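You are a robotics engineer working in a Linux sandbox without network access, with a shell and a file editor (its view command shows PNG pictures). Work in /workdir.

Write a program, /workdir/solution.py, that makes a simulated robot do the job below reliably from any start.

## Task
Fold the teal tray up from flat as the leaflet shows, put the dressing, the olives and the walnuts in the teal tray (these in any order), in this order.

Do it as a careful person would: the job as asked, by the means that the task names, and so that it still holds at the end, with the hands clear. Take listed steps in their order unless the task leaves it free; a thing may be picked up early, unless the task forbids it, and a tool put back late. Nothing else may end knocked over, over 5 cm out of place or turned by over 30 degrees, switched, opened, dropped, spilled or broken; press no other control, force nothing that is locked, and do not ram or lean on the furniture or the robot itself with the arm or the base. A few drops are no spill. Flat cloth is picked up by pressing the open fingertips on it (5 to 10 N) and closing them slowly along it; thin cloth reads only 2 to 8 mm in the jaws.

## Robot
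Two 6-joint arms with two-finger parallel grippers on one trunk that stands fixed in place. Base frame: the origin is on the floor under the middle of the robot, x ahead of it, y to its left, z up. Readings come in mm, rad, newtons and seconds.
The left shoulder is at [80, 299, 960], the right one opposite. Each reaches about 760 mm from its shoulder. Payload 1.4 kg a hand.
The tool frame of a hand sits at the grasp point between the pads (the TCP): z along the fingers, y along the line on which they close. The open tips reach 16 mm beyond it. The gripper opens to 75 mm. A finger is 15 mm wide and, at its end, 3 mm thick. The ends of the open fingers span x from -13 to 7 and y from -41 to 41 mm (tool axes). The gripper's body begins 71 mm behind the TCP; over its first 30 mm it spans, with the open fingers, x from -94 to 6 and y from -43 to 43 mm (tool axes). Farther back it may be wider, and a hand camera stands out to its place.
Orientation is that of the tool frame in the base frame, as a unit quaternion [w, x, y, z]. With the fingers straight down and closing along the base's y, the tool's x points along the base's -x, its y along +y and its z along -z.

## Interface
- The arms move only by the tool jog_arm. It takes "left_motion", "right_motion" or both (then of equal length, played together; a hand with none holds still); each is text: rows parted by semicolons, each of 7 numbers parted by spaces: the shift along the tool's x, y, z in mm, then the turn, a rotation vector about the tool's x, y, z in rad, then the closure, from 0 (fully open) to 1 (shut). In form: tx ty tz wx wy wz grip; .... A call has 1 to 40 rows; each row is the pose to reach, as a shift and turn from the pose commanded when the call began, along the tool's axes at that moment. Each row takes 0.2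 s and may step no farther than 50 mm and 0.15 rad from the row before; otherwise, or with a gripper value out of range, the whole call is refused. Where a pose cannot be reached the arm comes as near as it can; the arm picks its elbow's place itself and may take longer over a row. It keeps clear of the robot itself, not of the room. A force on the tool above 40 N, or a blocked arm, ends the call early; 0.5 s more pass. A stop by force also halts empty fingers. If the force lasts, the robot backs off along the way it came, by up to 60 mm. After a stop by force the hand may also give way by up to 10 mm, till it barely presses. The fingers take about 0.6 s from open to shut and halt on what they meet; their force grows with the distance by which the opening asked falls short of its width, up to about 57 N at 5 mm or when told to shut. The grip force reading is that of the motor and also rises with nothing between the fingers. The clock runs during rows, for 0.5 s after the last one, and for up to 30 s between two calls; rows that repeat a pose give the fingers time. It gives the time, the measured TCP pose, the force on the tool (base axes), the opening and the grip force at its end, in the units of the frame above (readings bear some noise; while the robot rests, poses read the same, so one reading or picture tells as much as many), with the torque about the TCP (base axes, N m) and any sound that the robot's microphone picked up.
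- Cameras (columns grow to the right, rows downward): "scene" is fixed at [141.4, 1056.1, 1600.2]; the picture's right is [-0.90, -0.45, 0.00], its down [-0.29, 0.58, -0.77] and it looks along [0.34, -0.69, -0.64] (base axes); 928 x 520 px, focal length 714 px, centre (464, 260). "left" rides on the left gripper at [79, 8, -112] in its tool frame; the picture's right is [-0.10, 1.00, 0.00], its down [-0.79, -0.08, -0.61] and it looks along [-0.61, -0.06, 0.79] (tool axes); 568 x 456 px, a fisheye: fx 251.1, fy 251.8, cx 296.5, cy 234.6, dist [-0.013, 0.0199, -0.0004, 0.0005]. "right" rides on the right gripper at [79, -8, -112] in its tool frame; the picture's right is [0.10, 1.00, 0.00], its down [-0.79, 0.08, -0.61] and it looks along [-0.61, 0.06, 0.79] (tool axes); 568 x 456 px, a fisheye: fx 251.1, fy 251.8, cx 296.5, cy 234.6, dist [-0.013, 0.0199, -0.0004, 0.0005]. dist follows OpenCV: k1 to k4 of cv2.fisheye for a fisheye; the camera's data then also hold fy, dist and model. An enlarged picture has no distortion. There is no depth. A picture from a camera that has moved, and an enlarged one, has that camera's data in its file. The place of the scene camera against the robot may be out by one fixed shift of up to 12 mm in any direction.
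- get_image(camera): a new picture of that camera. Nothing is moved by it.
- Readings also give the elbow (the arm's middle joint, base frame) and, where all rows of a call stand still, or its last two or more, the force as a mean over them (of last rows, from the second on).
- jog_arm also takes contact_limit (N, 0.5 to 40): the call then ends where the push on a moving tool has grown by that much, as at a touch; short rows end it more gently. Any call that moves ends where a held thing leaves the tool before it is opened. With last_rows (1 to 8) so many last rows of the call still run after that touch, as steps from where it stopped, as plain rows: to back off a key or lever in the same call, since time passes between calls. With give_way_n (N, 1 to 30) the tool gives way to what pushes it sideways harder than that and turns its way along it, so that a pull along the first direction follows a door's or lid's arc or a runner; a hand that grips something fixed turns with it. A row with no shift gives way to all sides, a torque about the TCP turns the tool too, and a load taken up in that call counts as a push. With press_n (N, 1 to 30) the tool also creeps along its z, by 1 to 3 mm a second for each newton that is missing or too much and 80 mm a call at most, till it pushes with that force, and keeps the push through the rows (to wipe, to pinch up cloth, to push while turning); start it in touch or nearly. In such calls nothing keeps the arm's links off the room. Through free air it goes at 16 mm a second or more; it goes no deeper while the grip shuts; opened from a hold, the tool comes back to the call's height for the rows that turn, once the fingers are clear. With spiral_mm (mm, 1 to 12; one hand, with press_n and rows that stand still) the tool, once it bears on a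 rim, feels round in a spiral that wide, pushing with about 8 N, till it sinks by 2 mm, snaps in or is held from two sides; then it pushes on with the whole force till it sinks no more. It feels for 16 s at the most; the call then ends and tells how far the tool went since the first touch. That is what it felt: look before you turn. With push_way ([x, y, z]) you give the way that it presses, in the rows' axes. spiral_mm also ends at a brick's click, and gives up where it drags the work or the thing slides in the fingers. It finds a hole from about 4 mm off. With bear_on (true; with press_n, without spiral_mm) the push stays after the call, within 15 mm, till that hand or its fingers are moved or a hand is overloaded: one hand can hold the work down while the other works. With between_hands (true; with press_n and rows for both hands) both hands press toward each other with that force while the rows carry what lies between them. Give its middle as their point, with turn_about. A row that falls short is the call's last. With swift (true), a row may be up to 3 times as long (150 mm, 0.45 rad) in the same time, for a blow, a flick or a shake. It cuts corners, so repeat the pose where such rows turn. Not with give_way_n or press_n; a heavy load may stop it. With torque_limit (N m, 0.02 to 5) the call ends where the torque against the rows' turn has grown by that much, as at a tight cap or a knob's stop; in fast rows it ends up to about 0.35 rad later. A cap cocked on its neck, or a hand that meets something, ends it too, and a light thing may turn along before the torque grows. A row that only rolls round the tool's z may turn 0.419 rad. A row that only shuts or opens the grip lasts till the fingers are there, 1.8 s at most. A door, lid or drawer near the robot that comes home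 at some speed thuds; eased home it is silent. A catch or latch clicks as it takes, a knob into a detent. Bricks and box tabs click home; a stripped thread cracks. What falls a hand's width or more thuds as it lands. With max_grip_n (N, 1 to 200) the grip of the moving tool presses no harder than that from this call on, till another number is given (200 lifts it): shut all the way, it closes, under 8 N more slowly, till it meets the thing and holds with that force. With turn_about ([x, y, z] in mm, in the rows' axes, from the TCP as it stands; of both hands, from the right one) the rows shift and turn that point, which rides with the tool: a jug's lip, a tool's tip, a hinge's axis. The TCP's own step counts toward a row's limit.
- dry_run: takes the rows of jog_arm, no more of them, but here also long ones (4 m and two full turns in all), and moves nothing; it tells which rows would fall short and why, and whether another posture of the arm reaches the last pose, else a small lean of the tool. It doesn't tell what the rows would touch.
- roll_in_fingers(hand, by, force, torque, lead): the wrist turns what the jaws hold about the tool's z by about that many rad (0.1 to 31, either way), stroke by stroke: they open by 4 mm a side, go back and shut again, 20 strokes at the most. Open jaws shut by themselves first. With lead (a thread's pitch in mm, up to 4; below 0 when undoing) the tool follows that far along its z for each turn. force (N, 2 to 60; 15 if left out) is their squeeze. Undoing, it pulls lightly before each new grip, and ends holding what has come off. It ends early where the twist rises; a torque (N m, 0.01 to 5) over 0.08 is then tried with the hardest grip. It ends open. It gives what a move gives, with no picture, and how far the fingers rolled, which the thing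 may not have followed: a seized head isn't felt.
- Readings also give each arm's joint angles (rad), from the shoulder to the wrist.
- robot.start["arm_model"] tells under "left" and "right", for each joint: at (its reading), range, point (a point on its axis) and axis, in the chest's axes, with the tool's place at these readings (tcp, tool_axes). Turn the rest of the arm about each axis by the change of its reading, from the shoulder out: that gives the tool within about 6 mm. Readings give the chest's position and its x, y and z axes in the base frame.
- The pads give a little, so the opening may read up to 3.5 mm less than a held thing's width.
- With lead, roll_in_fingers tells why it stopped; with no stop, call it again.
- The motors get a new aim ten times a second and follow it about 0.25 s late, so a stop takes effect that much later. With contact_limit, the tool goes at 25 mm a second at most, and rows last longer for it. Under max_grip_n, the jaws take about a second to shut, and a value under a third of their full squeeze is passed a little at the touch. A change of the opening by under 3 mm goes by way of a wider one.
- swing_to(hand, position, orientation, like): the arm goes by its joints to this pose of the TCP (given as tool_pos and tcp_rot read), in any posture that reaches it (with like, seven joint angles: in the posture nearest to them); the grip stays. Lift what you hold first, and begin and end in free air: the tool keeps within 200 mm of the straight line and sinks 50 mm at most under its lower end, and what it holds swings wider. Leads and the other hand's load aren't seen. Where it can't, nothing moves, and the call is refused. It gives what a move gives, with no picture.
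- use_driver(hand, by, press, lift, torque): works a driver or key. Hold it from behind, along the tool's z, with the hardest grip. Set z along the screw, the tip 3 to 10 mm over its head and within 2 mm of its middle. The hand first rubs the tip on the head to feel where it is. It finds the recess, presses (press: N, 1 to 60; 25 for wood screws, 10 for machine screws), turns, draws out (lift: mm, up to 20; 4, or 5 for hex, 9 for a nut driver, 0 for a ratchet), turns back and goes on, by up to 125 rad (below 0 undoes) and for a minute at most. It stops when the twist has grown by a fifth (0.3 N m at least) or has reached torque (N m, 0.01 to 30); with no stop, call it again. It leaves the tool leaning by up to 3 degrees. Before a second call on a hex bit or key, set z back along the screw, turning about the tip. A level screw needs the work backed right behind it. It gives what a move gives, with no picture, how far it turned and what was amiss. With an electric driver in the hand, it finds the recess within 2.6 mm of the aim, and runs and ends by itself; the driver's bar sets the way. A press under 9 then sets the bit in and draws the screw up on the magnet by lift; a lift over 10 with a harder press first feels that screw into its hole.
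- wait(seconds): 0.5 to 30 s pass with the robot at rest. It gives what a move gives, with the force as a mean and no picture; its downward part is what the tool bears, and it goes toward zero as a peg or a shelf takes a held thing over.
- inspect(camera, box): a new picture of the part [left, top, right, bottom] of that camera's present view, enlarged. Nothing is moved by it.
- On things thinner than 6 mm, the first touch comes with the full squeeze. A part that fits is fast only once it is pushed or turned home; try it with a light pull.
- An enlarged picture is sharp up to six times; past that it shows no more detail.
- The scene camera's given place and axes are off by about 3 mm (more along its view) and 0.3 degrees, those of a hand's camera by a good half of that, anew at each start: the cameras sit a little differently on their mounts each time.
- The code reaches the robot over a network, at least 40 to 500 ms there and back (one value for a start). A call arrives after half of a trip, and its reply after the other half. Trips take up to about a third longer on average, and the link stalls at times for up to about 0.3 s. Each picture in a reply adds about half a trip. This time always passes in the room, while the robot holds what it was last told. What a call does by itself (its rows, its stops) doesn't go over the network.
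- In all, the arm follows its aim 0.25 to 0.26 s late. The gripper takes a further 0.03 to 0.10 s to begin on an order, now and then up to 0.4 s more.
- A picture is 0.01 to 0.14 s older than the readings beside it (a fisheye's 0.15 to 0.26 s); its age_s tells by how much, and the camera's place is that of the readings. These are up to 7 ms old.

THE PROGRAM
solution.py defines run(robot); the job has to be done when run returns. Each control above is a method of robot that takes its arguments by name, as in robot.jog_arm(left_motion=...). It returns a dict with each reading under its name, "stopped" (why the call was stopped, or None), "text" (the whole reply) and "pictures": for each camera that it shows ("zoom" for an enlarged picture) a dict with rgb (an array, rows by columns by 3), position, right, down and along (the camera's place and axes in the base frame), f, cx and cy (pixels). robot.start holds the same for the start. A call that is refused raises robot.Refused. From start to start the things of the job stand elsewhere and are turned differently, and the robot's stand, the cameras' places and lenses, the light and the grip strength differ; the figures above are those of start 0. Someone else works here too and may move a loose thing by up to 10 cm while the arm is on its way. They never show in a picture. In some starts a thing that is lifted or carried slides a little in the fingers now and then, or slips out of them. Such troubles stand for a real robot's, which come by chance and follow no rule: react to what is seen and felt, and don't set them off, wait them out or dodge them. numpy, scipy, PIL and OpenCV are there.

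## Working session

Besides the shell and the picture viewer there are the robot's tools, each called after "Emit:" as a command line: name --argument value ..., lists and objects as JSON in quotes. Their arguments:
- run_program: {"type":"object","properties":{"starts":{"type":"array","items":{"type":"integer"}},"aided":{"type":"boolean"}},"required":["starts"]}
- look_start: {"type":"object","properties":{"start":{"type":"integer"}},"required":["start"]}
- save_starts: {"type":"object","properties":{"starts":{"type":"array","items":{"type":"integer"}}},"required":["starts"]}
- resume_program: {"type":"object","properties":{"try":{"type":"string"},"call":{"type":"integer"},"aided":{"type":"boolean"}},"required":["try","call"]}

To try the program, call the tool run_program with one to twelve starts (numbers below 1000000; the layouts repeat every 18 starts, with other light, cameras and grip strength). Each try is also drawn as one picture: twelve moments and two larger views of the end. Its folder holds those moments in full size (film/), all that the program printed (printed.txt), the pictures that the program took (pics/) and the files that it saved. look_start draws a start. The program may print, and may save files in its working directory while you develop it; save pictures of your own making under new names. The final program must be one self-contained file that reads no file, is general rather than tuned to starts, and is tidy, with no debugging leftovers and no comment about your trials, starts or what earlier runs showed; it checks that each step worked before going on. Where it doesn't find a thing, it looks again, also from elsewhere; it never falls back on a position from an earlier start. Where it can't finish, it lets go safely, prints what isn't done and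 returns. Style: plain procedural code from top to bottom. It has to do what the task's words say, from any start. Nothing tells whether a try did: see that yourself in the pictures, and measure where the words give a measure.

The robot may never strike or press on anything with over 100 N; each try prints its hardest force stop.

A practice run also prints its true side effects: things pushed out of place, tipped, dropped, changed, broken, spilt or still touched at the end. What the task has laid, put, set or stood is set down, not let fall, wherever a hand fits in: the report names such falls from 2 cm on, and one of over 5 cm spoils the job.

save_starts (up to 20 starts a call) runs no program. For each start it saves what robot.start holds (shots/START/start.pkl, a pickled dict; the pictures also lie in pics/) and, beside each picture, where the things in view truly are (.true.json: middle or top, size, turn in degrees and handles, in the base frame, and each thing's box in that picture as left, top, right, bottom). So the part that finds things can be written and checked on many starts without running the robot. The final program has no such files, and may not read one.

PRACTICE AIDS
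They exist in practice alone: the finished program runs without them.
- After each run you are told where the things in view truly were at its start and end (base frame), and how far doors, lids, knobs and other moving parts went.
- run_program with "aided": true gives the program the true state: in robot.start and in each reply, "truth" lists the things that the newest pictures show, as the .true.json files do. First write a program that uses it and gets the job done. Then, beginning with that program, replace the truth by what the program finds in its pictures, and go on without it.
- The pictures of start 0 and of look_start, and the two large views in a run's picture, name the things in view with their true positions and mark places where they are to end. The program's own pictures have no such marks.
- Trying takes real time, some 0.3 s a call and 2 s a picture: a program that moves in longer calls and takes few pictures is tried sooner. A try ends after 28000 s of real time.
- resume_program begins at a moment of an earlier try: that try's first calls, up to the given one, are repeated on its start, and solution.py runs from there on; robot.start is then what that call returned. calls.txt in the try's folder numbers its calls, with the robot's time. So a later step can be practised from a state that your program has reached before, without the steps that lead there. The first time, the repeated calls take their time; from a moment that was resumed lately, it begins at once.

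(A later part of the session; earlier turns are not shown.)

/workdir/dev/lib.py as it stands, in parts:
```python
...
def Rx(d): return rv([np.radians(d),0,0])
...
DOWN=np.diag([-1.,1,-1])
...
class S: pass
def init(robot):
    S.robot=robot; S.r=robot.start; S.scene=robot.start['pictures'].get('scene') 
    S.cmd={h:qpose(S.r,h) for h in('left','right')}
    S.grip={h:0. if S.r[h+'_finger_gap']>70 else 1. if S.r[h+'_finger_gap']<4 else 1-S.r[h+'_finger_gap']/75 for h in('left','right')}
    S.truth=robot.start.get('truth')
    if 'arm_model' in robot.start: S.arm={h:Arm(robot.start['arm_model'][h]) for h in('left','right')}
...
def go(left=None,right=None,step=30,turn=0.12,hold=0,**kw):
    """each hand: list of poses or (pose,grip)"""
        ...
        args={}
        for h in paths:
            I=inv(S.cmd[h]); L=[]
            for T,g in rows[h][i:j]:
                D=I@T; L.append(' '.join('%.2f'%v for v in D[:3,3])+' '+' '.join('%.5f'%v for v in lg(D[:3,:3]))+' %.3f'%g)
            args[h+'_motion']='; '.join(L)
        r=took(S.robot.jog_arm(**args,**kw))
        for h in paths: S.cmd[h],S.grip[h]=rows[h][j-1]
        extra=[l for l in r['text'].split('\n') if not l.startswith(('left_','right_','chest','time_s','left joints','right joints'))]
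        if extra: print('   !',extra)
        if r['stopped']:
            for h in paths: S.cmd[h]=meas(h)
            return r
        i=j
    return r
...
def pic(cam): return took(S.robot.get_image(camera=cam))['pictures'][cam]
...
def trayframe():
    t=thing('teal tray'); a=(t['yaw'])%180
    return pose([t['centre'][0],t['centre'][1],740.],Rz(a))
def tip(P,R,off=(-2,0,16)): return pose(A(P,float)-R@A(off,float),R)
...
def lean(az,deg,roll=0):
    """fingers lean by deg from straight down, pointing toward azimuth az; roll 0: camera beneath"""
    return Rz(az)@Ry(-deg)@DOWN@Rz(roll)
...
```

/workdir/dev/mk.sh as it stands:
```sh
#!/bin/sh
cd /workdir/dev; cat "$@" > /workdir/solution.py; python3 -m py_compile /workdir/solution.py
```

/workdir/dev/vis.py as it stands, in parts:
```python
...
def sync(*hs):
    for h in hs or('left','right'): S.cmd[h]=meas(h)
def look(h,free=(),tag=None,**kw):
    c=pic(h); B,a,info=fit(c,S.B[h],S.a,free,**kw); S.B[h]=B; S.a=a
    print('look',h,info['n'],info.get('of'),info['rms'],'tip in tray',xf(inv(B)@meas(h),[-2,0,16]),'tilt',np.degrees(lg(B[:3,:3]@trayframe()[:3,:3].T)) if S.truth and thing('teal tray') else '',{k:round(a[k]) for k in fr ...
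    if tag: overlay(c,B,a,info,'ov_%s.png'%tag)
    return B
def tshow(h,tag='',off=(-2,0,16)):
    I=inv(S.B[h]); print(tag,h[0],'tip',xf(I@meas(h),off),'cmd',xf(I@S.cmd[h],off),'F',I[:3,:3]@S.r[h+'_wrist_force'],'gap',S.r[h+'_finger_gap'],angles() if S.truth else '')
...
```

Emit:
run_program --starts '[2]' --aided true

```text
start 2: the program ran to its end; ended at 24 s after 27 calls; force stops 0; side effects: none; picture: runs/009_start2/film.png
truly, at the start (base frame, mm): teal tray middle [413.0, 118.0, 741.0], turned -82.0 degrees; dressing middle [659.0, -130.0, 796.0], turned -46.0 degrees; teal tray inside top [417.0, 118.0, 742.0], turned -82.0 degrees; olives middle [667.0, -209.0, 790.0], turned -38.0 degrees; walnuts middle [675.0, -289.0, 783.0], turned -30.0 degrees; teal tray front wall middle [347.0, 109.0, 741.0], turned to -0.0 degrees (shut 90.0, open 0.0); teal tray left front ear middle [332.0, 230.0, 741.0], turned to 0.0 degrees (shut 90.0, open 0.0); teal tray right front ear middle [365.0, -12.0, 741.0], turned to 0.0 degrees (shut 90.0, open 0.0); teal tray left outer wall middle [396.0, 244.0, 741.0], turned to 0.0 degrees (shut 90.0, open 0.0); teal tray right outer wall middle [431.0, -8.0, 741.0], turned to 0.0 degrees (shut 90.0, open 0.0); teal tray left wall top middle [393.0, 267.0, 741.0], turned to -0.0 degrees (shut 90.0, open 0.0); teal tray right wall top middle [434.0, -31.0, 741.0], turned to -0.0 degrees (shut 90.0, open 0.0); teal tray back wall middle [480.0, 127.0, 741.0], turned to -0.0 degrees (shut 90.0, open 0.0); teal tray left inner wall middle [390.0, 289.0, 741.0], turned to -0.0 degrees (shut 90.0, open 0.0); teal tray right inner wall middle [437.0, -53.0, 741.0], turned to -0.0 degrees (shut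 90.0, open 0.0); teal tray left back ear middle [461.0, 248.0, 741.0], turned to 0.0 degrees (shut 90.0, open 0.0)
truly, at the end (base frame, mm): teal tray middle [415.0, 118.0, 741.0], turned -82.0 degrees; dressing middle [659.0, -130.0, 796.0], turned -46.0 degrees; teal tray inside top [419.0, 119.0, 742.0], turned -82.0 degrees; olives middle [667.0, -209.0, 790.0], turned -38.0 degrees; walnuts middle [675.0, -289.0, 783.0], turned -30.0 degrees; teal tray back wall middle [482.0, 128.0, 741.0], turned to 0.7 degrees (shut 90.0, open 0.0); teal tray left back ear middle [463.0, 249.0, 741.0], turned to 0.1 degrees (shut 90.0, open 0.0); teal tray left outer wall middle [398.0, 244.0, 741.0], turned to 0.1 degrees (shut 90.0, open 0.0); teal tray left wall top middle [394.0, 267.0, 741.0], turned to -0.0 degrees (shut 90.0, open 0.0); teal tray front wall middle [349.0, 109.0, 741.0], turned to 0.1 degrees (shut 90.0, open 0.0); teal tray left inner wall middle [391.0, 290.0, 741.0], turned to -0.0 degrees (shut 90.0, open 0.0); teal tray right back ear middle [497.0, 6.0, 741.0], turned to 0.0 degrees (shut 90.0, open 0.0); teal tray left front ear middle [334.0, 231.0, 741.0], turned to 0.0 degrees (shut 90.0, open 0.0); teal tray right outer wall middle [433.0, -7.0, 741.0], turned to 0.2 degrees (shut 90.0, open 0.0); teal tray right wall top middle [436.0, -30.0, 741.0], turned to -0.0 degrees (shut 90.0, open 0.0); teal tray right front ear middle [368.0, -12.0, 741.0], turned to 0.2 degrees (shut 90.0, open 0.0)
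truly, parts that move: teal tray front wall turns from 90 (shut) to 0 (open) degrees: -0 at the start, -0 to 0.1 on the way, 0.1 at the end; teal tray left front ear turns from 90 (shut) to 0 (open) degrees: 0 at the start, 0 to 0 on the way, 0 at the end; teal tray right front ear turns from 90 (shut) to 0 (open) degrees: 0 at the start, 0 to 0.2 on the way, 0.2 at the end; teal tray left outer wall turns from 90 (shut) to 0 (open) degrees: 0 at the start, 0 to 0.1 on the way, 0.1 at the end; teal tray right outer wall turns from 90 (shut) to 0 (open) degrees: 0 at the start, 0 to 0.2 on the way, 0.2 at the end; teal tray left wall top turns from 90 (shut) to 0 (open) degrees: -0 at the start, -0 to -0 on the way, -0 at the end; teal tray right wall top turns from 90 (shut) to 0 (open) degrees: -0 at the start, -0 to -0 on the way, -0 at the end; teal tray back wall turns from 90 (shut) to 0 (open) degrees: -0 at the start, -0 to 1.9 on the way, 0.7 at the end
p 74.8 [413, 118, 741] -82 t0| W -0 -0 | +e 0 0 o0 t-0 i-0 | -e 0 0 o0 t-0 i?
look left 115 115 0.17 tip in tray [ 29.4 -54.1   3.4] tilt [-1.5  0.8 -0. ] {}
 l tip [ 28.4 -51.3   1.6] cmd [ 30.  -41.4   0.4] F [-1.5 -1.9  6.6] gap 75.0 [413, 118, 741] -82 t0| W -0 -0 | +e 0 0 o0 t-0 i-0 | -e 0 0 o0 t-0 i?
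look left 111 111 0.12 tip in tray [ 29.6 -53.8   1.5] tilt [-1.4  1.2 -0.3] {}
 l tip [ 28.8 -54.2   1. ] cmd [ 30.  -44.9  -0.2] F [ 0.5 -0.2  5.5] gap 70.8 [413, 118, 741] -82 t0| W 0 0 | +e 0 0 o0 t-0 i-0 | -e 0 0 o0 t-0 i?
look left 106 106 0.16 tip in tray [ 29.3 -54.4   1.4] tilt [-1.4  1.3 -0.4] {}
 l tip [ 29.  -54.1   1.3] cmd [ 30.  -45.9  -0.8] F [-0.9 -3.4  8.5] gap 68.6 [413, 118, 741] -82 t0| W 0 1 | +e 0 0 o0 t-0 i-0 | -e 0 0 o0 t-0 i?
look left 104 104 0.2 tip in tray [ 29.4 -53.6   1.7] tilt [-1.5  1.2 -0.4] {}
 l tip [ 29.3 -54.1   1.8] cmd [ 30.  -46.9  -1.5] F [-1.2 -3.9 10.5] gap 64.7 [412, 117, 741] -82 t0| W 0 2 | +e 0 0 o0 t-0 i-0 | -e 0 0 o0 t-0 i?
look left 106 106 0.15 tip in tray [ 29.3 -55.8   1.6] tilt [-1.5  1.  -0.1] {}
 l tip [ 29.6 -56.    2. ] cmd [ 30.  -47.9  -2.2] F [-1.5 -3.4 12.1] gap 61.0 [410, 117, 741] -82 t0| W 0 2 | +e 0 0 o0 t-0 i-0 | -e 0 0 o0 t-0 i?
look left 108 108 0.18 tip in tray [ 29.2 -57.6   2.2] tilt [-1.5  0.9 -0.1] {}
 l tip [ 29.7 -56.4   2.4] cmd [ 30.  -48.9  -3. ] F [-2.2 -2.7 14.8] gap 57.7 [410, 117, 741] -82 t0| W 0 1 | +e 0 0 o0 t-0 i-0 | -e -0 0 o0 t-0 i?
look left 111 112 0.19 tip in tray [ 29.2 -55.9   3. ] tilt [-1.4  0.9 -0. ] {}
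 l tip [ 29.9 -54.7   3.2] cmd [ 30.  -49.9  -3.9] F [-2.1 -1.8 15.4] gap 53.6 [410, 117, 741] -82 t0| W 0 1 | +e 0 0 o0 t-0 i-0 | -e -0 0 o0 t-0 i?
look left 105 105 0.24 tip in tray [ 29.3 -54.1   3.2] tilt [-1.3  0.9  0. ] {}
8 l tip [ 30.7 -54.3   4.7] cmd [ 30.  -56.2  -1.5] F [-0.9  2.9 16.9] gap 50.6 [411, 118, 741] -82 t0| W 0 1 | +e 0 0 o0 t-0 i-0 | -e -0 0 o0 t-0 i?
16 l tip [ 30.6 -53.7   7.8] cmd [ 30.  -54.    1.6] F [-3.5  4.3 20.1] gap 48.2 [412, 118, 741] -82 t0| W 0 1 | +e 0 0 o0 t-0 i-0 | -e 0 0 o0 t-0 i?
24 l tip [ 30.2 -53.8  10.7] cmd [ 30.  -51.5   4.2] F [-1.1  5.7 18.4] gap 44.5 [415, 118, 741] -82 t0| W 0 1 | +e 0 0 o0 t-0 i-0 | -e 0 0 o0 t-0 i?
rel l tip [ 30.4 -61.1  14. ] cmd [ 30.  -58.3   7.2] F [-0.8  6.8 18.3] gap 59.3 [415, 118, 741] -82 t0| W 0 1 | +e 0 0 o0 t-0 i-0 | -e 0 0 o0 t-0 i?
 l tip [ 30.9 -71.3  77.9] cmd [ 30. -71.  80.] F [2.5 2.9 0.1] gap 69.7 [415, 118, 741] -82 t0| W 0 1 | +e 0 0 o0 t-0 i-0 | -e 0 0 o0 t-0 i?
```

```bash
cd /workdir; cut -c1-125 $(ls -d runs/*|tail -1)/printed.txt | head -9
```

```text
look left 126 126 0.13 tip in tray [ 31.1 -56.   14.1] tilt [-1.4  0.7 -0.1] {}
 l tip [ 30.  -53.4   5.7] cmd [ 30.  -53.4   5.7] F [-0.6  0.6  0.9] gap 75.0 [413, 118, 741] -82 t0| W -0 -0 | +e 0 0 o0 t-
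 l tip [ 29.6 -54.9   2.5] cmd [ 30.  -54.4   0.4] F [-2.1 -1.9  6.7] gap 74.8 [413, 118, 741] -82 t0| W -0 -0 | +e 0 0 o0 t-
look left 115 115 0.17 tip in tray [ 29.4 -54.1   3.4] tilt [-1.5  0.8 -0. ] {}
 l tip [ 28.4 -51.3   1.6] cmd [ 30.  -41.4   0.4] F [-1.5 -1.9  6.6] gap 75.0 [413, 118, 741] -82 t0| W -0 -0 | +e 0 0 o0 t-
look left 111 111 0.12 tip in tray [ 29.6 -53.8   1.5] tilt [-1.4  1.2 -0.3] {}
 l tip [ 28.8 -54.2   1. ] cmd [ 30.  -44.9  -0.2] F [ 0.5 -0.2  5.5] gap 70.8 [413, 118, 741] -82 t0| W 0 0 | +e 0 0 o0 t-0 
look left 106 106 0.16 tip in tray [ 29.3 -54.4   1.4] tilt [-1.4  1.3 -0.4] {}
 l tip [ 29.  -54.1   1.3] cmd [ 30.  -45.9  -0.8] F [-0.9 -3.4  8.5] gap 68.6 [413, 118, 741] -82 t0| W 0 1 | +e 0 0 o0 t-0 
```

```bash
cd /workdir/dev; cat > e5.py <<'E'
def run(robot):
    init(robot)
    B=trayframe(); S.B={'left':B,'right':B}
    h='left'; R0=lean(180,0)
    def P(vc,z,gap,roll,u=30):
        R=Rx(-roll)@R0
        return (S.B[h]@tip([u,vc,z],R),1-gap/75)
    def inner(vi,z,gap,roll): return P(vi-gap/2*np.cos(np.radians(roll)),z+gap/2*np.sin(np.radians(roll)),gap,roll)
    go(left=[P(-54,70,75,-3),P(-54,14,75,-3)],hold=1); sync(h); look(h,tag='a')
    go(left=P(-54,7,75,-3),hold=1); sync(h); tshow(h)
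    go(left=P(-54,-9,75,-3),step=3,hold=1); tshow(h); look(h,tag='b')
    for k in range(1,6):
        go(left=P(-54,-9,75-k*3.5,-3+k*0.6),hold=1); tshow(h); look(h)
    for r,g in[(3,54),(7,52),(14,50),(22,48)]:
        go(left=inner(-27,-9,g,r),turn=0.05); tshow(h,r)
    pic(h)
    go(left=inner(-27,-9,60,22),hold=1); tshow(h,'rel')
    go(left=P(-56,80,70,0))
    pic(h); tshow(h)
E
./mk.sh lib.py vis.py e5.py; sed -i 's/^def tshow(h,tag=..,off=(-2,0,16)):/&/' vis.py
```

```text
(no output)
```

Emit:
run_program --starts '[2]' --aided true

```text
start 2: the program ran to its end; ended at 21 s after 24 calls; force stops 1, the hardest at 40 N; side effects: none; picture: runs/010_start2/film.png
truly, at the start (base frame, mm): teal tray middle [413.0, 118.0, 741.0], turned -82.0 degrees; dressing middle [659.0, -130.0, 796.0], turned -46.0 degrees; teal tray inside top [417.0, 118.0, 742.0], turned -82.0 degrees; olives middle [667.0, -209.0, 790.0], turned -38.0 degrees; walnuts middle [675.0, -289.0, 783.0], turned -30.0 degrees; teal tray front wall middle [347.0, 109.0, 741.0], turned to -0.0 degrees (shut 90.0, open 0.0); teal tray left front ear middle [332.0, 230.0, 741.0], turned to 0.0 degrees (shut 90.0, open 0.0); teal tray right front ear middle [365.0, -12.0, 741.0], turned to 0.0 degrees (shut 90.0, open 0.0); teal tray left outer wall middle [396.0, 244.0, 741.0], turned to 0.0 degrees (shut 90.0, open 0.0); teal tray right outer wall middle [431.0, -8.0, 741.0], turned to 0.0 degrees (shut 90.0, open 0.0); teal tray left wall top middle [393.0, 267.0, 741.0], turned to -0.0 degrees (shut 90.0, open 0.0); teal tray right wall top middle [434.0, -31.0, 741.0], turned to -0.0 degrees (shut 90.0, open 0.0); teal tray back wall middle [480.0,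 127.0, 741.0], turned to -0.0 degrees (shut 90.0, open 0.0); teal tray left inner wall middle [390.0, 289.0, 741.0], turned to -0.0 degrees (shut 90.0, open 0.0); teal tray right inner wall middle [437.0, -53.0, 741.0], turned to -0.0 degrees (shut 90.0, open 0.0); teal tray left back ear middle [461.0, 248.0, 741.0], turned to 0.0 degrees (shut 90.0, open 0.0)
truly, at the end (base frame, mm): teal tray middle [413.0, 118.0, 741.0], turned -82.0 degrees; dressing middle [659.0, -130.0, 796.0], turned -46.0 degrees; teal tray inside top [417.0, 118.0, 742.0], turned -82.0 degrees; olives middle [667.0, -209.0, 790.0], turned -38.0 degrees; walnuts middle [675.0, -289.0, 783.0], turned -30.0 degrees; teal tray back wall middle [479.0, 128.0, 741.0], turned to 0.1 degrees (shut 90.0, open 0.0); teal tray left back ear middle [460.0, 249.0, 741.0], turned to 0.6 degrees (shut 90.0, open 0.0); teal tray left outer wall middle [394.0, 243.0, 741.0], turned to 0.4 degrees (shut 90.0, open 0.0); teal tray front wall middle [347.0, 108.0, 741.0], turned to 0.1 degrees (shut 90.0, open 0.0); teal tray left wall top middle [391.0, 267.0, 741.0], turned to -0.0 degrees (shut 90.0, open 0.0); teal tray left front ear middle [330.0, 230.0, 741.0], turned to 0.1 degrees (shut 90.0, open 0.0); teal tray left inner wall middle [388.0, 289.0, 741.0], turned to -0.0 degrees (shut 90.0, open 0.0); teal tray right back ear middle [496.0, 6.0, 741.0], turned to 0.2 degrees (shut 90.0, open 0.0); teal tray right outer wall middle [432.0, -8.0, 741.0], turned to 0.2 degrees (shut 90.0, open 0.0); teal tray right wall top middle [435.0, -31.0, 741.0], turned to -0.0 degrees (shut 90.0, open 0.0); teal tray right front ear middle [366.0, -13.0, 741.0], turned to 0.3 degrees (shut 90.0, open 0.0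)
truly, parts that move: teal tray front wall turns from 90 (shut) to 0 (open) degrees: -0 at the start, -0 to 0.1 on the way, 0.1 at the end; teal tray left front ear turns from 90 (shut) to 0 (open) degrees: 0 at the start, 0 to 0.1 on the way, 0.1 at the end; teal tray right front ear turns from 90 (shut) to 0 (open) degrees: 0 at the start, 0 to 0.3 on the way, 0.3 at the end; teal tray left outer wall turns from 90 (shut) to 0 (open) degrees: 0 at the start, 0 to 0.6 on the way, 0.4 at the end; teal tray right outer wall turns from 90 (shut) to 0 (open) degrees: 0 at the start, 0 to 0.2 on the way, 0.2 at the end; teal tray left wall top turns from 90 (shut) to 0 (open) degrees: -0 at the start, -0 to -0 on the way, -0 at the end; teal tray right wall top turns from 90 (shut) to 0 (open) degrees: -0 at the start, -0 to -0 on the way, -0 at the end; teal tray back wall turns from 90 (shut) to 0 (open) degrees: -0 at the start, -0 to 1.3 on the way, 0.1 at the end
 -0 -0 | +e 0 0 o0 t-0 i-0 | -e 0 0 o0 t-0 i?
look left 109 109 0.13 tip in tray [ 30.1 -55.7   1.3] tilt [-1.5  1.1 -0. ] {}
 l tip [ 30.2 -56.4   1.1] cmd [ 30. -54.  -9.] F [-4.2 -2.  20.3] gap 68.2 [415, 118, 741] -82 t0| W 0 0 | +e 0 0 o0 t-0 i-0 | -e 0 0 o0 t-0 i?
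look left 111 111 0.23 tip in tray [ 30.1 -54.7   1.1] tilt [-1.5  1.1 -0.2] {}
   ! ['stops so far: 1, the hardest at 40 N', 'stopped in row 2 (left hand): the force on the tool passed its limit at 40 N (the readings are from after the stop); the commanded pose is now the measured one']
 l tip [ 30.3 -55.2   4.1] cmd [ 30.3 -55.2   4.1] F [-1.   0.3  2. ] gap 64.2 [414, 118, 741] -82 t0| W 0 1 | +e 0 0 o1 t-0 i-0 | -e 0 0 o0 t-0 i?
look left 107 107 0.12 tip in tray [ 30.4 -56.2   1.2] tilt [-1.3  0.6  0.2] {}
   ! ['stops so far: 1, the hardest at 40 N']
 l tip [ 30.6 -56.1  -0.8] cmd [ 30. -54.  -9.] F [-3.3 -3.8 18.5] gap 61.1 [413, 118, 741] -82 t0| W 0 1 | +e 0 0 o0 t-0 i-0 | -e 0 0 o0 t-0 i?
look left 109 109 0.18 tip in tray [ 30.3 -58.1   1.5] tilt [-1.4  0.8  0.4] {}
   ! ['stops so far: 1, the hardest at 40 N']
 l tip [ 31.4 -57.4   0.7] cmd [ 30. -54.  -9.] F [-4.  -3.4 22.3] gap 58.1 [412, 118, 741] -82 t0| W 0 1 | +e 0 0 o0 t-0 i-0 | -e 0 0 o0 t-0 i?
look left 110 111 0.18 tip in tray [ 30.4 -59.3   1.9] tilt [-1.3  1.1  0.6] {}
   ! ['stops so far: 1, the hardest at 40 N']
3 l tip [ 30.7 -58.1   3.1] cmd [ 30.  -54.   -7.6] F [-3.2 -0.2 23.7] gap 53.9 [412, 118, 741] -82 t0| W 0 0 | +e 0 1 o0 t-0 i-0 | -e 0 0 o0 t-0 i?
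   ! ['stops so far: 1, the hardest at 40 N']
7 l tip [ 30.3 -57.1   5.2] cmd [ 30.  -52.8  -5.8] F [-2.7  1.5 23.8] gap 51.4 [413, 118, 741] -82 t0| W 0 0 | +e 0 1 o0 t-0 i-0 | -e 0 0 o0 t-0 i?
   ! ['stops so far: 1, the hardest at 40 N']
14 l tip [ 29.8 -57.1   8.2] cmd [ 30.  -51.3  -3. ] F [-2.8  4.1 25.6] gap 49.9 [413, 118, 741] -82 t0| W 0 0 | +e 0 1 o0 t-0 i-0 | -e 0 0 o0 t-0 i?
   ! ['stops so far: 1, the hardest at 40 N']
22 l tip [ 29.6 -55.9  11.4] cmd [ 30.  -49.3  -0. ] F [-1.8  5.6 23.7] gap 47.3 [414, 118, 741] -82 t0| W 0 0 | +e 0 1 o0 t-0 i-0 | -e 0 0 o0 t-0 i?
   ! ['stops so far: 1, the hardest at 40 N']
rel l tip [ 29.8 -61.3  13.9] cmd [ 30.  -54.8   2.2] F [-2.3  5.7 24.9] gap 59.9 [414, 118, 741] -82 t0| W 0 0 | +e 0 1 o0 t-0 i-0 | -e 0 0 o0 t-0 i?
   ! ['stops so far: 1, the hardest at 40 N']
 l tip [ 29.5 -56.1  75.9] cmd [ 30. -56.  80.] F [ 0.6 -0.1  0.4] gap 70.0 [413, 118, 741] -82 t0| W 0 0 | +e 0 1 o0 t-0 i-0 | -e 0 0 o0 t-0 i?
```

```bash
cd /workdir/dev; sed -i "s/'right joints'))\]/'right joints','stops so far'))]/" lib.py; cat > e6.py <<'E'
def hold(h,u,v,R,depth=9):
    go(**{h:[(S.B[h]@tip([u,v,60],R),1),S.B[h]@tip([u,v,16],R)]},hold=1); sync(h); B=look(h)
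    go(**{h:B@tip([u,v,7],R)},hold=1); sync(h)
    go(**{h:B@tip([u,v,2-depth],R)},step=4,hold=1); tshow(h)
def run(robot):
    init(robot)
    B=trayframe(); S.B={'left':B,'right':B}
    go(left=tip([400,400,900],DOWN),right=(tip([330,-150,900],lean(30,25)),1))
    hold('right',30,25,lean(-50,40),11)
    h='left'; R=lean(180,0)
    P=lambda v,z,u=35:S.B[h]@tip([u,v,z],R)
    go(left=[(P(-98,120,120),1),P(-98,70),P(-98,10)],hold=1); sync(h); look(h,tag='a')
    go(left=P(-94,4),hold=1); sync(h); tshow(h)
    go(left=P(-94,-1),step=2,hold=1); tshow(h); look(h)
    go(left=[P(-64,-1),P(-64,3)],step=3,hold=1); tshow(h); look(h)
    go(left=[P(-64,12)],step=5); tshow(h)
    go(left=[P(-64,20)],step=5); tshow(h)
    go(left=[P(-64,27)],step=5); tshow(h)
    pic(h); tshow(h)
    go(left=[P(-100,27)],step=10,hold=1); tshow(h)
    go(left=[P(-100,80)]); tshow(h)
E
./mk.sh lib.py vis.py e6.py
```

```text
(no output)
```

Emit:
run_program --starts '[2]' --aided true

```text
start 2: the program ran to its end; ended at 26 s after 19 calls; force stops 0; side effects: topping tray is still touched; picture: runs/011_start2/film.png
truly, at the start (base frame, mm): teal tray middle [413.0, 118.0, 741.0], turned -82.0 degrees; dressing middle [659.0, -130.0, 796.0], turned -46.0 degrees; teal tray inside top [417.0, 118.0, 742.0], turned -82.0 degrees; olives middle [667.0, -209.0, 790.0], turned -38.0 degrees; walnuts middle [675.0, -289.0, 783.0], turned -30.0 degrees; teal tray front wall middle [347.0, 109.0, 741.0], turned to -0.0 degrees (shut 90.0, open 0.0); teal tray left front ear middle [332.0, 230.0, 741.0], turned to 0.0 degrees (shut 90.0, open 0.0); teal tray right front ear middle [365.0, -12.0, 741.0], turned to 0.0 degrees (shut 90.0, open 0.0); teal tray left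 outer wall middle [396.0, 244.0, 741.0], turned to 0.0 degrees (shut 90.0, open 0.0); teal tray right outer wall middle [431.0, -8.0, 741.0], turned to 0.0 degrees (shut 90.0, open 0.0); teal tray left wall top middle [393.0, 267.0, 741.0], turned to -0.0 degrees (shut 90.0, open 0.0); teal tray right wall top middle [434.0, -31.0, 741.0], turned to -0.0 degrees (shut 90.0, open 0.0); teal tray back wall middle [480.0, 127.0, 741.0], turned to -0.0 degrees (shut 90.0, open 0.0); teal tray left inner wall middle [390.0, 289.0, 741.0], turned to -0.0 degrees (shut 90.0, open 0.0); teal tray right inner wall middle [437.0, -53.0, 741.0], turned to -0.0 degrees (shut 90.0, open 0.0); teal tray left back ear middle [461.0, 248.0, 741.0], turned to 0.0 degrees (shut 90.0, open 0.0)
truly, at the end (base frame, mm): teal tray middle [422.0, 131.0, 741.0], turned -82.0 degrees; dressing middle [659.0, -130.0, 796.0], turned -46.0 degrees; teal tray inside top [426.0, 132.0, 742.0], turned -82.0 degrees; olives middle [667.0, -209.0, 790.0], turned -38.0 degrees; walnuts middle [675.0, -289.0, 783.0], turned -30.0 degrees; teal tray front wall middle [356.0, 122.0, 741.0], turned to 1.4 degrees (shut 90.0, open 0.0); teal tray back wall middle [489.0, 140.0, 741.0], turned to -0.0 degrees (shut 90.0, open 0.0); teal tray left front ear middle [341.0, 244.0, 741.0], turned to 0.1 degrees (shut 90.0, open 0.0); teal tray left outer wall middle [405.0, 257.0, 741.0], turned to 0.1 degrees (shut 90.0, open 0.0); teal tray left back ear middle [470.0, 261.0, 741.0], turned to 0.0 degrees (shut 90.0, open 0.0); teal tray left wall top middle [402.0, 280.0, 741.0], turned to -0.0 degrees (shut 90.0, open 0.0); teal tray right front ear middle [374.0, 1.0, 742.0], turned to 0.2 degrees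 (shut 90.0, open 0.0); teal tray right outer wall middle [439.0, 5.0, 741.0], turned to 0.1 degrees (shut 90.0, open 0.0); teal tray left inner wall middle [399.0, 302.0, 741.0], turned to -0.0 degrees (shut 90.0, open 0.0); teal tray right back ear middle [503.0, 18.0, 741.0], turned to 0.0 degrees (shut 90.0, open 0.0); tray leaflet middle [775.0, 158.0, 873.0], turned -93.0 degrees
truly, parts that move: teal tray front wall turns from 90 (shut) to 0 (open) degrees: -0 at the start, -0 to 1.4 on the way, 1.4 at the end; teal tray left front ear turns from 90 (shut) to 0 (open) degrees: 0 at the start, 0 to 0.1 on the way, 0.1 at the end; teal tray right front ear turns from 90 (shut) to 0 (open) degrees: 0 at the start, 0 to 0.2 on the way, 0.2 at the end; teal tray left outer wall turns from 90 (shut) to 0 (open) degrees: 0 at the start, 0 to 0.1 on the way, 0.1 at the end; teal tray right outer wall turns from 90 (shut) to 0 (open) degrees: 0 at the start, 0 to 0.1 on the way, 0.1 at the end; teal tray left wall top turns from 90 (shut) to 0 (open) degrees: -0 at the start, -0 to -0 on the way, -0 at the end; teal tray right wall top turns from 90 (shut) to 0 (open) degrees: -0 at the start, -0 to -0 on the way, -0 at the end; teal tray back wall turns from 90 (shut) to 0 (open) degrees: -0 at the start, -0 to 11.8 on the way, -0 at the end
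look right 151 151 0.17 tip in tray [22.  24.9  5.9] tilt [ 1.7 -1.3  2.4] {}
 r tip [39.1 14.2  4.7] cmd [30. 25. -9.] F [-1.6  1.8 10.8] gap 0.0 [422, 131, 741] -82 t0| W 0 -0 | +e 0 0 o0 t-0 i-0 | -e 0 0 o0 t-0 i?
look left 107 108 0.19 tip in tray [ 24.2 -88.8  12.4] tilt [-1.3  0.5 -0.2] {}
 l tip [ 34.6 -95.5   4.9] cmd [ 34.6 -95.5   4.9] F [1.  2.  0.5] gap 0.0 [422, 131, 741] -82 t0| W 0 -0 | +e 0 0 o0 t-0 i-0 | -e 0 0 o0 t-0 i?
 l tip [ 36.2 -93.8  -0.3] cmd [ 35. -94.  -1.] F [-1.8 -3.4  4.2] gap 0.0 [422, 131, 741] -82 t0| W 0 -0 | +e 0 0 o0 t-0 i-0 | -e 0 0 o0 t-0 i?
look left 108 109 0.2 tip in tray [ 36.2 -93.5  -0.5] tilt [-1.4  0.4 -0.2] {}
 l tip [ 33.5 -86.9   1.4] cmd [ 35. -64.   3.] F [-0.3 -8.3 -0.9] gap 0.0 [422, 131, 741] -82 t0| W 0 2 | +e 0 0 o0 t-0 i-0 | -e 0 0 o0 t-0 i?
look left 95 96 0.14 tip in tray [ 35.6 -90.6   2.5] tilt [-1.5  1.2 -0.5] {}
 l tip [ 34.7 -88.9  11.5] cmd [ 35. -64.  12.] F [ -0.2 -10.6  -2.9] gap 0.0 [422, 131, 742] -82 t1| W 1 12 | +e 0 0 o0 t-0 i-0 | -e 0 0 o0 t-0 i?
 l tip [ 36.7 -64.6  16.1] cmd [ 35. -64.  20.] F [ 0.5 -0.7 -1.5] gap 0.0 [422, 131, 741] -82 t0| W 1 -0 | +e 0 0 o0 t-0 i-0 | -e 0 0 o0 t-0 i?
 l tip [ 37.6 -62.1  23.4] cmd [ 35. -64.  27.] F [-0.4 -2.8  0.1] gap 0.0 [422, 131, 741] -82 t0| W 1 -0 | +e 0 0 o0 t-0 i-0 | -e 0 0 o0 t-0 i?
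 l tip [ 37.6 -62.1  23.4] cmd [ 35. -64.  27.] F [-0.4 -2.8  0.1] gap 0.0 [422, 131, 741] -82 t0| W 1 -0 | +e 0 0 o0 t-0 i-0 | -e 0 0 o0 t-0 i?
 l tip [ 37.1 -97.9  25.3] cmd [  35. -100.   27.] F [1.3 3.5 1.1] gap 0.0 [422, 131, 741] -82 t0| W 1 -0 | +e 0 0 o0 t-0 i-0 | -e 0 0 o0 t-0 i?
 l tip [ 38.2 -98.7  76.1] cmd [  35. -100.   80.] F [-3.1 -4.7  0.7] gap 0.0 [422, 131, 741] -82 t0| W 1 -0 | +e 0 0 o0 t-0 i-0 | -e 0 0 o0 t-0 i?
```

```bash
cd /workdir; ls; ls dev runs; cat dev/lib.py
```

```text
__pycache__
dev
mont.py
pics
runs
shots
solution.py
start0
dev:
e1.py
e2.py
e3.py
e4.py
e5.py
e6.py
lib.py
mk.sh
vis.py

runs:
002_start12
003_start12
004_start2
005_start2
006_start2
007_start2
008_start2
009_start2
010_start2
011_start2
import numpy as np, cv2, json, pickle
from scipy.spatial.transform import Rotation as Rot
np.set_printoptions(precision=1,suppress=True,linewidth=200)
A=np.array
def unit(v): v=A(v,float); return v/np.linalg.norm(v)
def rv(v): return cv2.Rodrigues(A(v,float))[0]
def lg(R): return Rot.from_matrix(R).as_rotvec()
def pose(p,R):
    T=np.eye(4); T[:3,:3]=R; T[:3,3]=p; return T
def axes(z,x=None,y=None):
    z=unit(z)
    if x is not None:
        y=unit(np.cross(z,x)); x=np.cross(y,z)
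    else:
        x=unit(np.cross(y,z)); y=np.cross(z,x)
    return np.stack([x,y,z],1)
def Rx(d): return rv([np.radians(d),0,0])
def Ry(d): return rv([0,np.radians(d),0])
def Rz(d): return rv([0,0,np.radians(d)])
def tr(x,y,z): return pose([x,y,z],np.eye(3))
inv=np.linalg.inv
DOWN=np.diag([-1.,1,-1])
def qpose(r,h):
    w,x,y,z=r[h+'_tcp_rot']; return pose(r[h+'_tool_pos'],Rot.from_quat([x,y,z,w]).as_matrix())
J=[0,1,3,4,5,6]
class Arm:
    def __init__(s,m,chest=(0,0,960)):
        s.at=A(m['at'])[J]; s.rng=A(m['range'])[J]; s.pt=A(m['point'])[J]+chest; s.ax=A(m['axis'])[J]
        s.ax/=np.linalg.norm(s.ax,axis=1)[:,None]
        s.T0=pose(A(m['tcp'])+chest,Rot.from_matrix(A(m['tool_axes']).T).as_matrix())
    def fk(s,q):
        R=np.eye(3);t=np.zeros(3);P=[];X=[]
        for i in range(6):
            p=R@s.pt[i]+t; a=R@s.ax[i]; P.append(p);X.append(a)
            D=rv(a*(q[i]-s.at[i])); R=D@R; t=D@(t-p)+p
        return pose(t,R)@s.T0,A(P),A(X)
    def ik(s,T,q=None,n=60):
        q=s.at.copy() if q is None else A(q,float)
        for k in range(n):
            F,P,X=s.fk(q)
            e=np.r_[T[:3,3]-F[:3,3],200*cv2.Rodrigues(T[:3,:3]@F[:3,:3].T)[0].ravel()]
            if np.linalg.norm(e)<0.05: break
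            Jm=np.r_[np.cross(X,F[:3,3]-P).T,200*X.T]
            dq=np.linalg.solve(Jm.T@Jm+25*np.eye(6),Jm.T@e)
            dq*=min(1,0.4/np.abs(dq).max())
            q=np.clip(q+dq,s.rng[:,0],s.rng[:,1])
        return q,np.linalg.norm(e)
def project(c,P):
    d=A(P,float)-c['position']; x=d@c['right']; y=d@c['down']; z=d@c['along']
    if c.get('model')=='fisheye':
        r=np.hypot(x,y)+1e-9; t=np.arctan2(r,z); k=c['dist']; td=t*(1+k[0]*t**2+k[1]*t**4+k[2]*t**6+k[3]*t**8)
        return np.stack([c['cx']+c['f']*td*x/r,c['cy']+c['fy']*td*y/r],-1)
    return np.stack([c['cx']+c['f']*x/z,c['cy']+c['f']*y/z],-1)
class S: pass
def init(robot):
    S.robot=robot; S.r=robot.start; S.scene=robot.start['pictures'].get('scene') 
    S.cmd={h:qpose(S.r,h) for h in('left','right')}
    S.grip={h:0. if S.r[h+'_finger_gap']>70 else 1. if S.r[h+'_finger_gap']<4 else 1-S.r[h+'_finger_gap']/75 for h in('left','right')}
    S.truth=robot.start.get('truth')
    if 'arm_model' in robot.start: S.arm={h:Arm(robot.start['arm_model'][h]) for h in('left','right')}
def took(r):
    if 'left_tool_pos' in r: S.r=r
    if r.get('truth'): S.truth=r['truth']
    return r
def meas(h): return qpose(S.r,h)
def interp(Ta,Tb,f):
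    return pose(Ta[:3,3]*(1-f)+Tb[:3,3]*f,Ta[:3,:3]@rv(lg(Ta[:3,:3].T@Tb[:3,:3])*f))
def go(left=None,right=None,step=30,turn=0.12,hold=0,**kw):
    """each hand: list of poses or (pose,grip)"""
    paths={h:(p if isinstance(p,list) else [p]) for h,p in(('left',left),('right',right)) if p is not None}
    n=max(len(p) for p in paths.values()); rows={h:[] for h in paths}
    cur={h:(S.cmd[h],S.grip[h]) for h in paths}
    for i in range(n):
        nxt={}
        for h,p in paths.items():
            e=p[min(i,len(p)-1)]
            nxt[h]=(cur[h][0] if e[0] is None else e[0],e[1]) if isinstance(e,tuple) else (e,cur[h][1])
        m=1
        for h in paths:
            D=inv(cur[h][0])@nxt[h][0]
            m=max(m,int(np.ceil(np.linalg.norm(D[:3,3])/step)),int(np.ceil(np.linalg.norm(lg(D[:3,:3]))/turn)))
        for k in range(1,m+1):
            for h in paths: rows[h].append((interp(cur[h][0],nxt[h][0],k/m),cur[h][1]+(nxt[h][1]-cur[h][1])*k/m))
        cur=nxt
    for h in paths: rows[h]+=[rows[h][-1]]*hold
    N=len(next(iter(rows.values())))
    i=0
    while i<N:
        j=min(N,i+40)
        for h in paths:
            for k in range(i,j):
                if np.linalg.norm(lg(S.cmd[h][:3,:3].T@rows[h][k][0][:3,:3]))>1.2: j=max(k,i+1); break
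        args={}
        for h in paths:
            I=inv(S.cmd[h]); L=[]
            for T,g in rows[h][i:j]:
                D=I@T; L.append(' '.join('%.2f'%v for v in D[:3,3])+' '+' '.join('%.5f'%v for v in lg(D[:3,:3]))+' %.3f'%g)
            args[h+'_motion']='; '.join(L)
        r=took(S.robot.jog_arm(**args,**kw))
        for h in paths: S.cmd[h],S.grip[h]=rows[h][j-1]
        extra=[l for l in r['text'].split('\n') if not l.startswith(('left_','right_','chest','time_s','left joints','right joints','stops so far'))]
        if extra: print('   !',extra)
        if r['stopped']:
            for h in paths: S.cmd[h]=meas(h)
            return r
        i=j
    return r
def show(h,tag=''):
    M=meas(h); C=S.cmd[h]
    print(tag,h[0],'t',S.r['time_s'],'p',M[:3,3],'m-c',M[:3,3]-C[:3,3],np.degrees(lg(M[:3,:3]@C[:3,:3].T)),'F',S.r[h+'_wrist_force'],'gap',S.r[h+'_finger_gap'])
def pic(cam): return took(S.robot.get_image(camera=cam))['pictures'][cam]
def zoom(P,half=60):
    if S.scene is None: S.scene=pic('scene')
    c=S.scene; q=project(c,P); s=half*c['f']/np.linalg.norm(A(P)-c['position'])
    b=[max(0,q[0]-s*1.78),max(0,q[1]-s),min(927,q[0]+s*1.78),min(519,q[1]+s)]
    return took(S.robot.inspect(camera='scene',box=[int(v) for v in b]))['pictures']['zoom']
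def thing(n):
    for t in S.truth:
        if t['name']==n: return t
def angles():
    t=thing('teal tray')
    s=' '.join('%s=%.0f'%(''.join(w[0] for w in x['name'].split()[2:]),x['now']) for x in sorted(S.truth,key=lambda x:x['name']) if 'now' in x)
    return (str((t['centre'],t['yaw'],t['tilt'])) if t else '')+' '+s
def trayframe():
    t=thing('teal tray'); a=(t['yaw'])%180
    return pose([t['centre'][0],t['centre'][1],740.],Rz(a))
def tip(P,R,off=(-2,0,16)): return pose(A(P,float)-R@A(off,float),R)
def up(T,d): return tr(0,0,d)@T
def lean(az,deg,roll=0):
    """fingers lean by deg from straight down, pointing toward azimuth az; roll 0: camera beneath"""
    return Rz(az)@Ry(-deg)@DOWN@Rz(roll)
def swing(h,T):
    w=Rot.from_matrix(T[:3,:3]).as_quat()
    took(S.robot.swing_to(hand=h,position=[float(v) for v in T[:3,3]],orientation=[float(w[3]),float(w[0]),float(w[1]),float(w[2])]))
    S.cmd[h]=T
```

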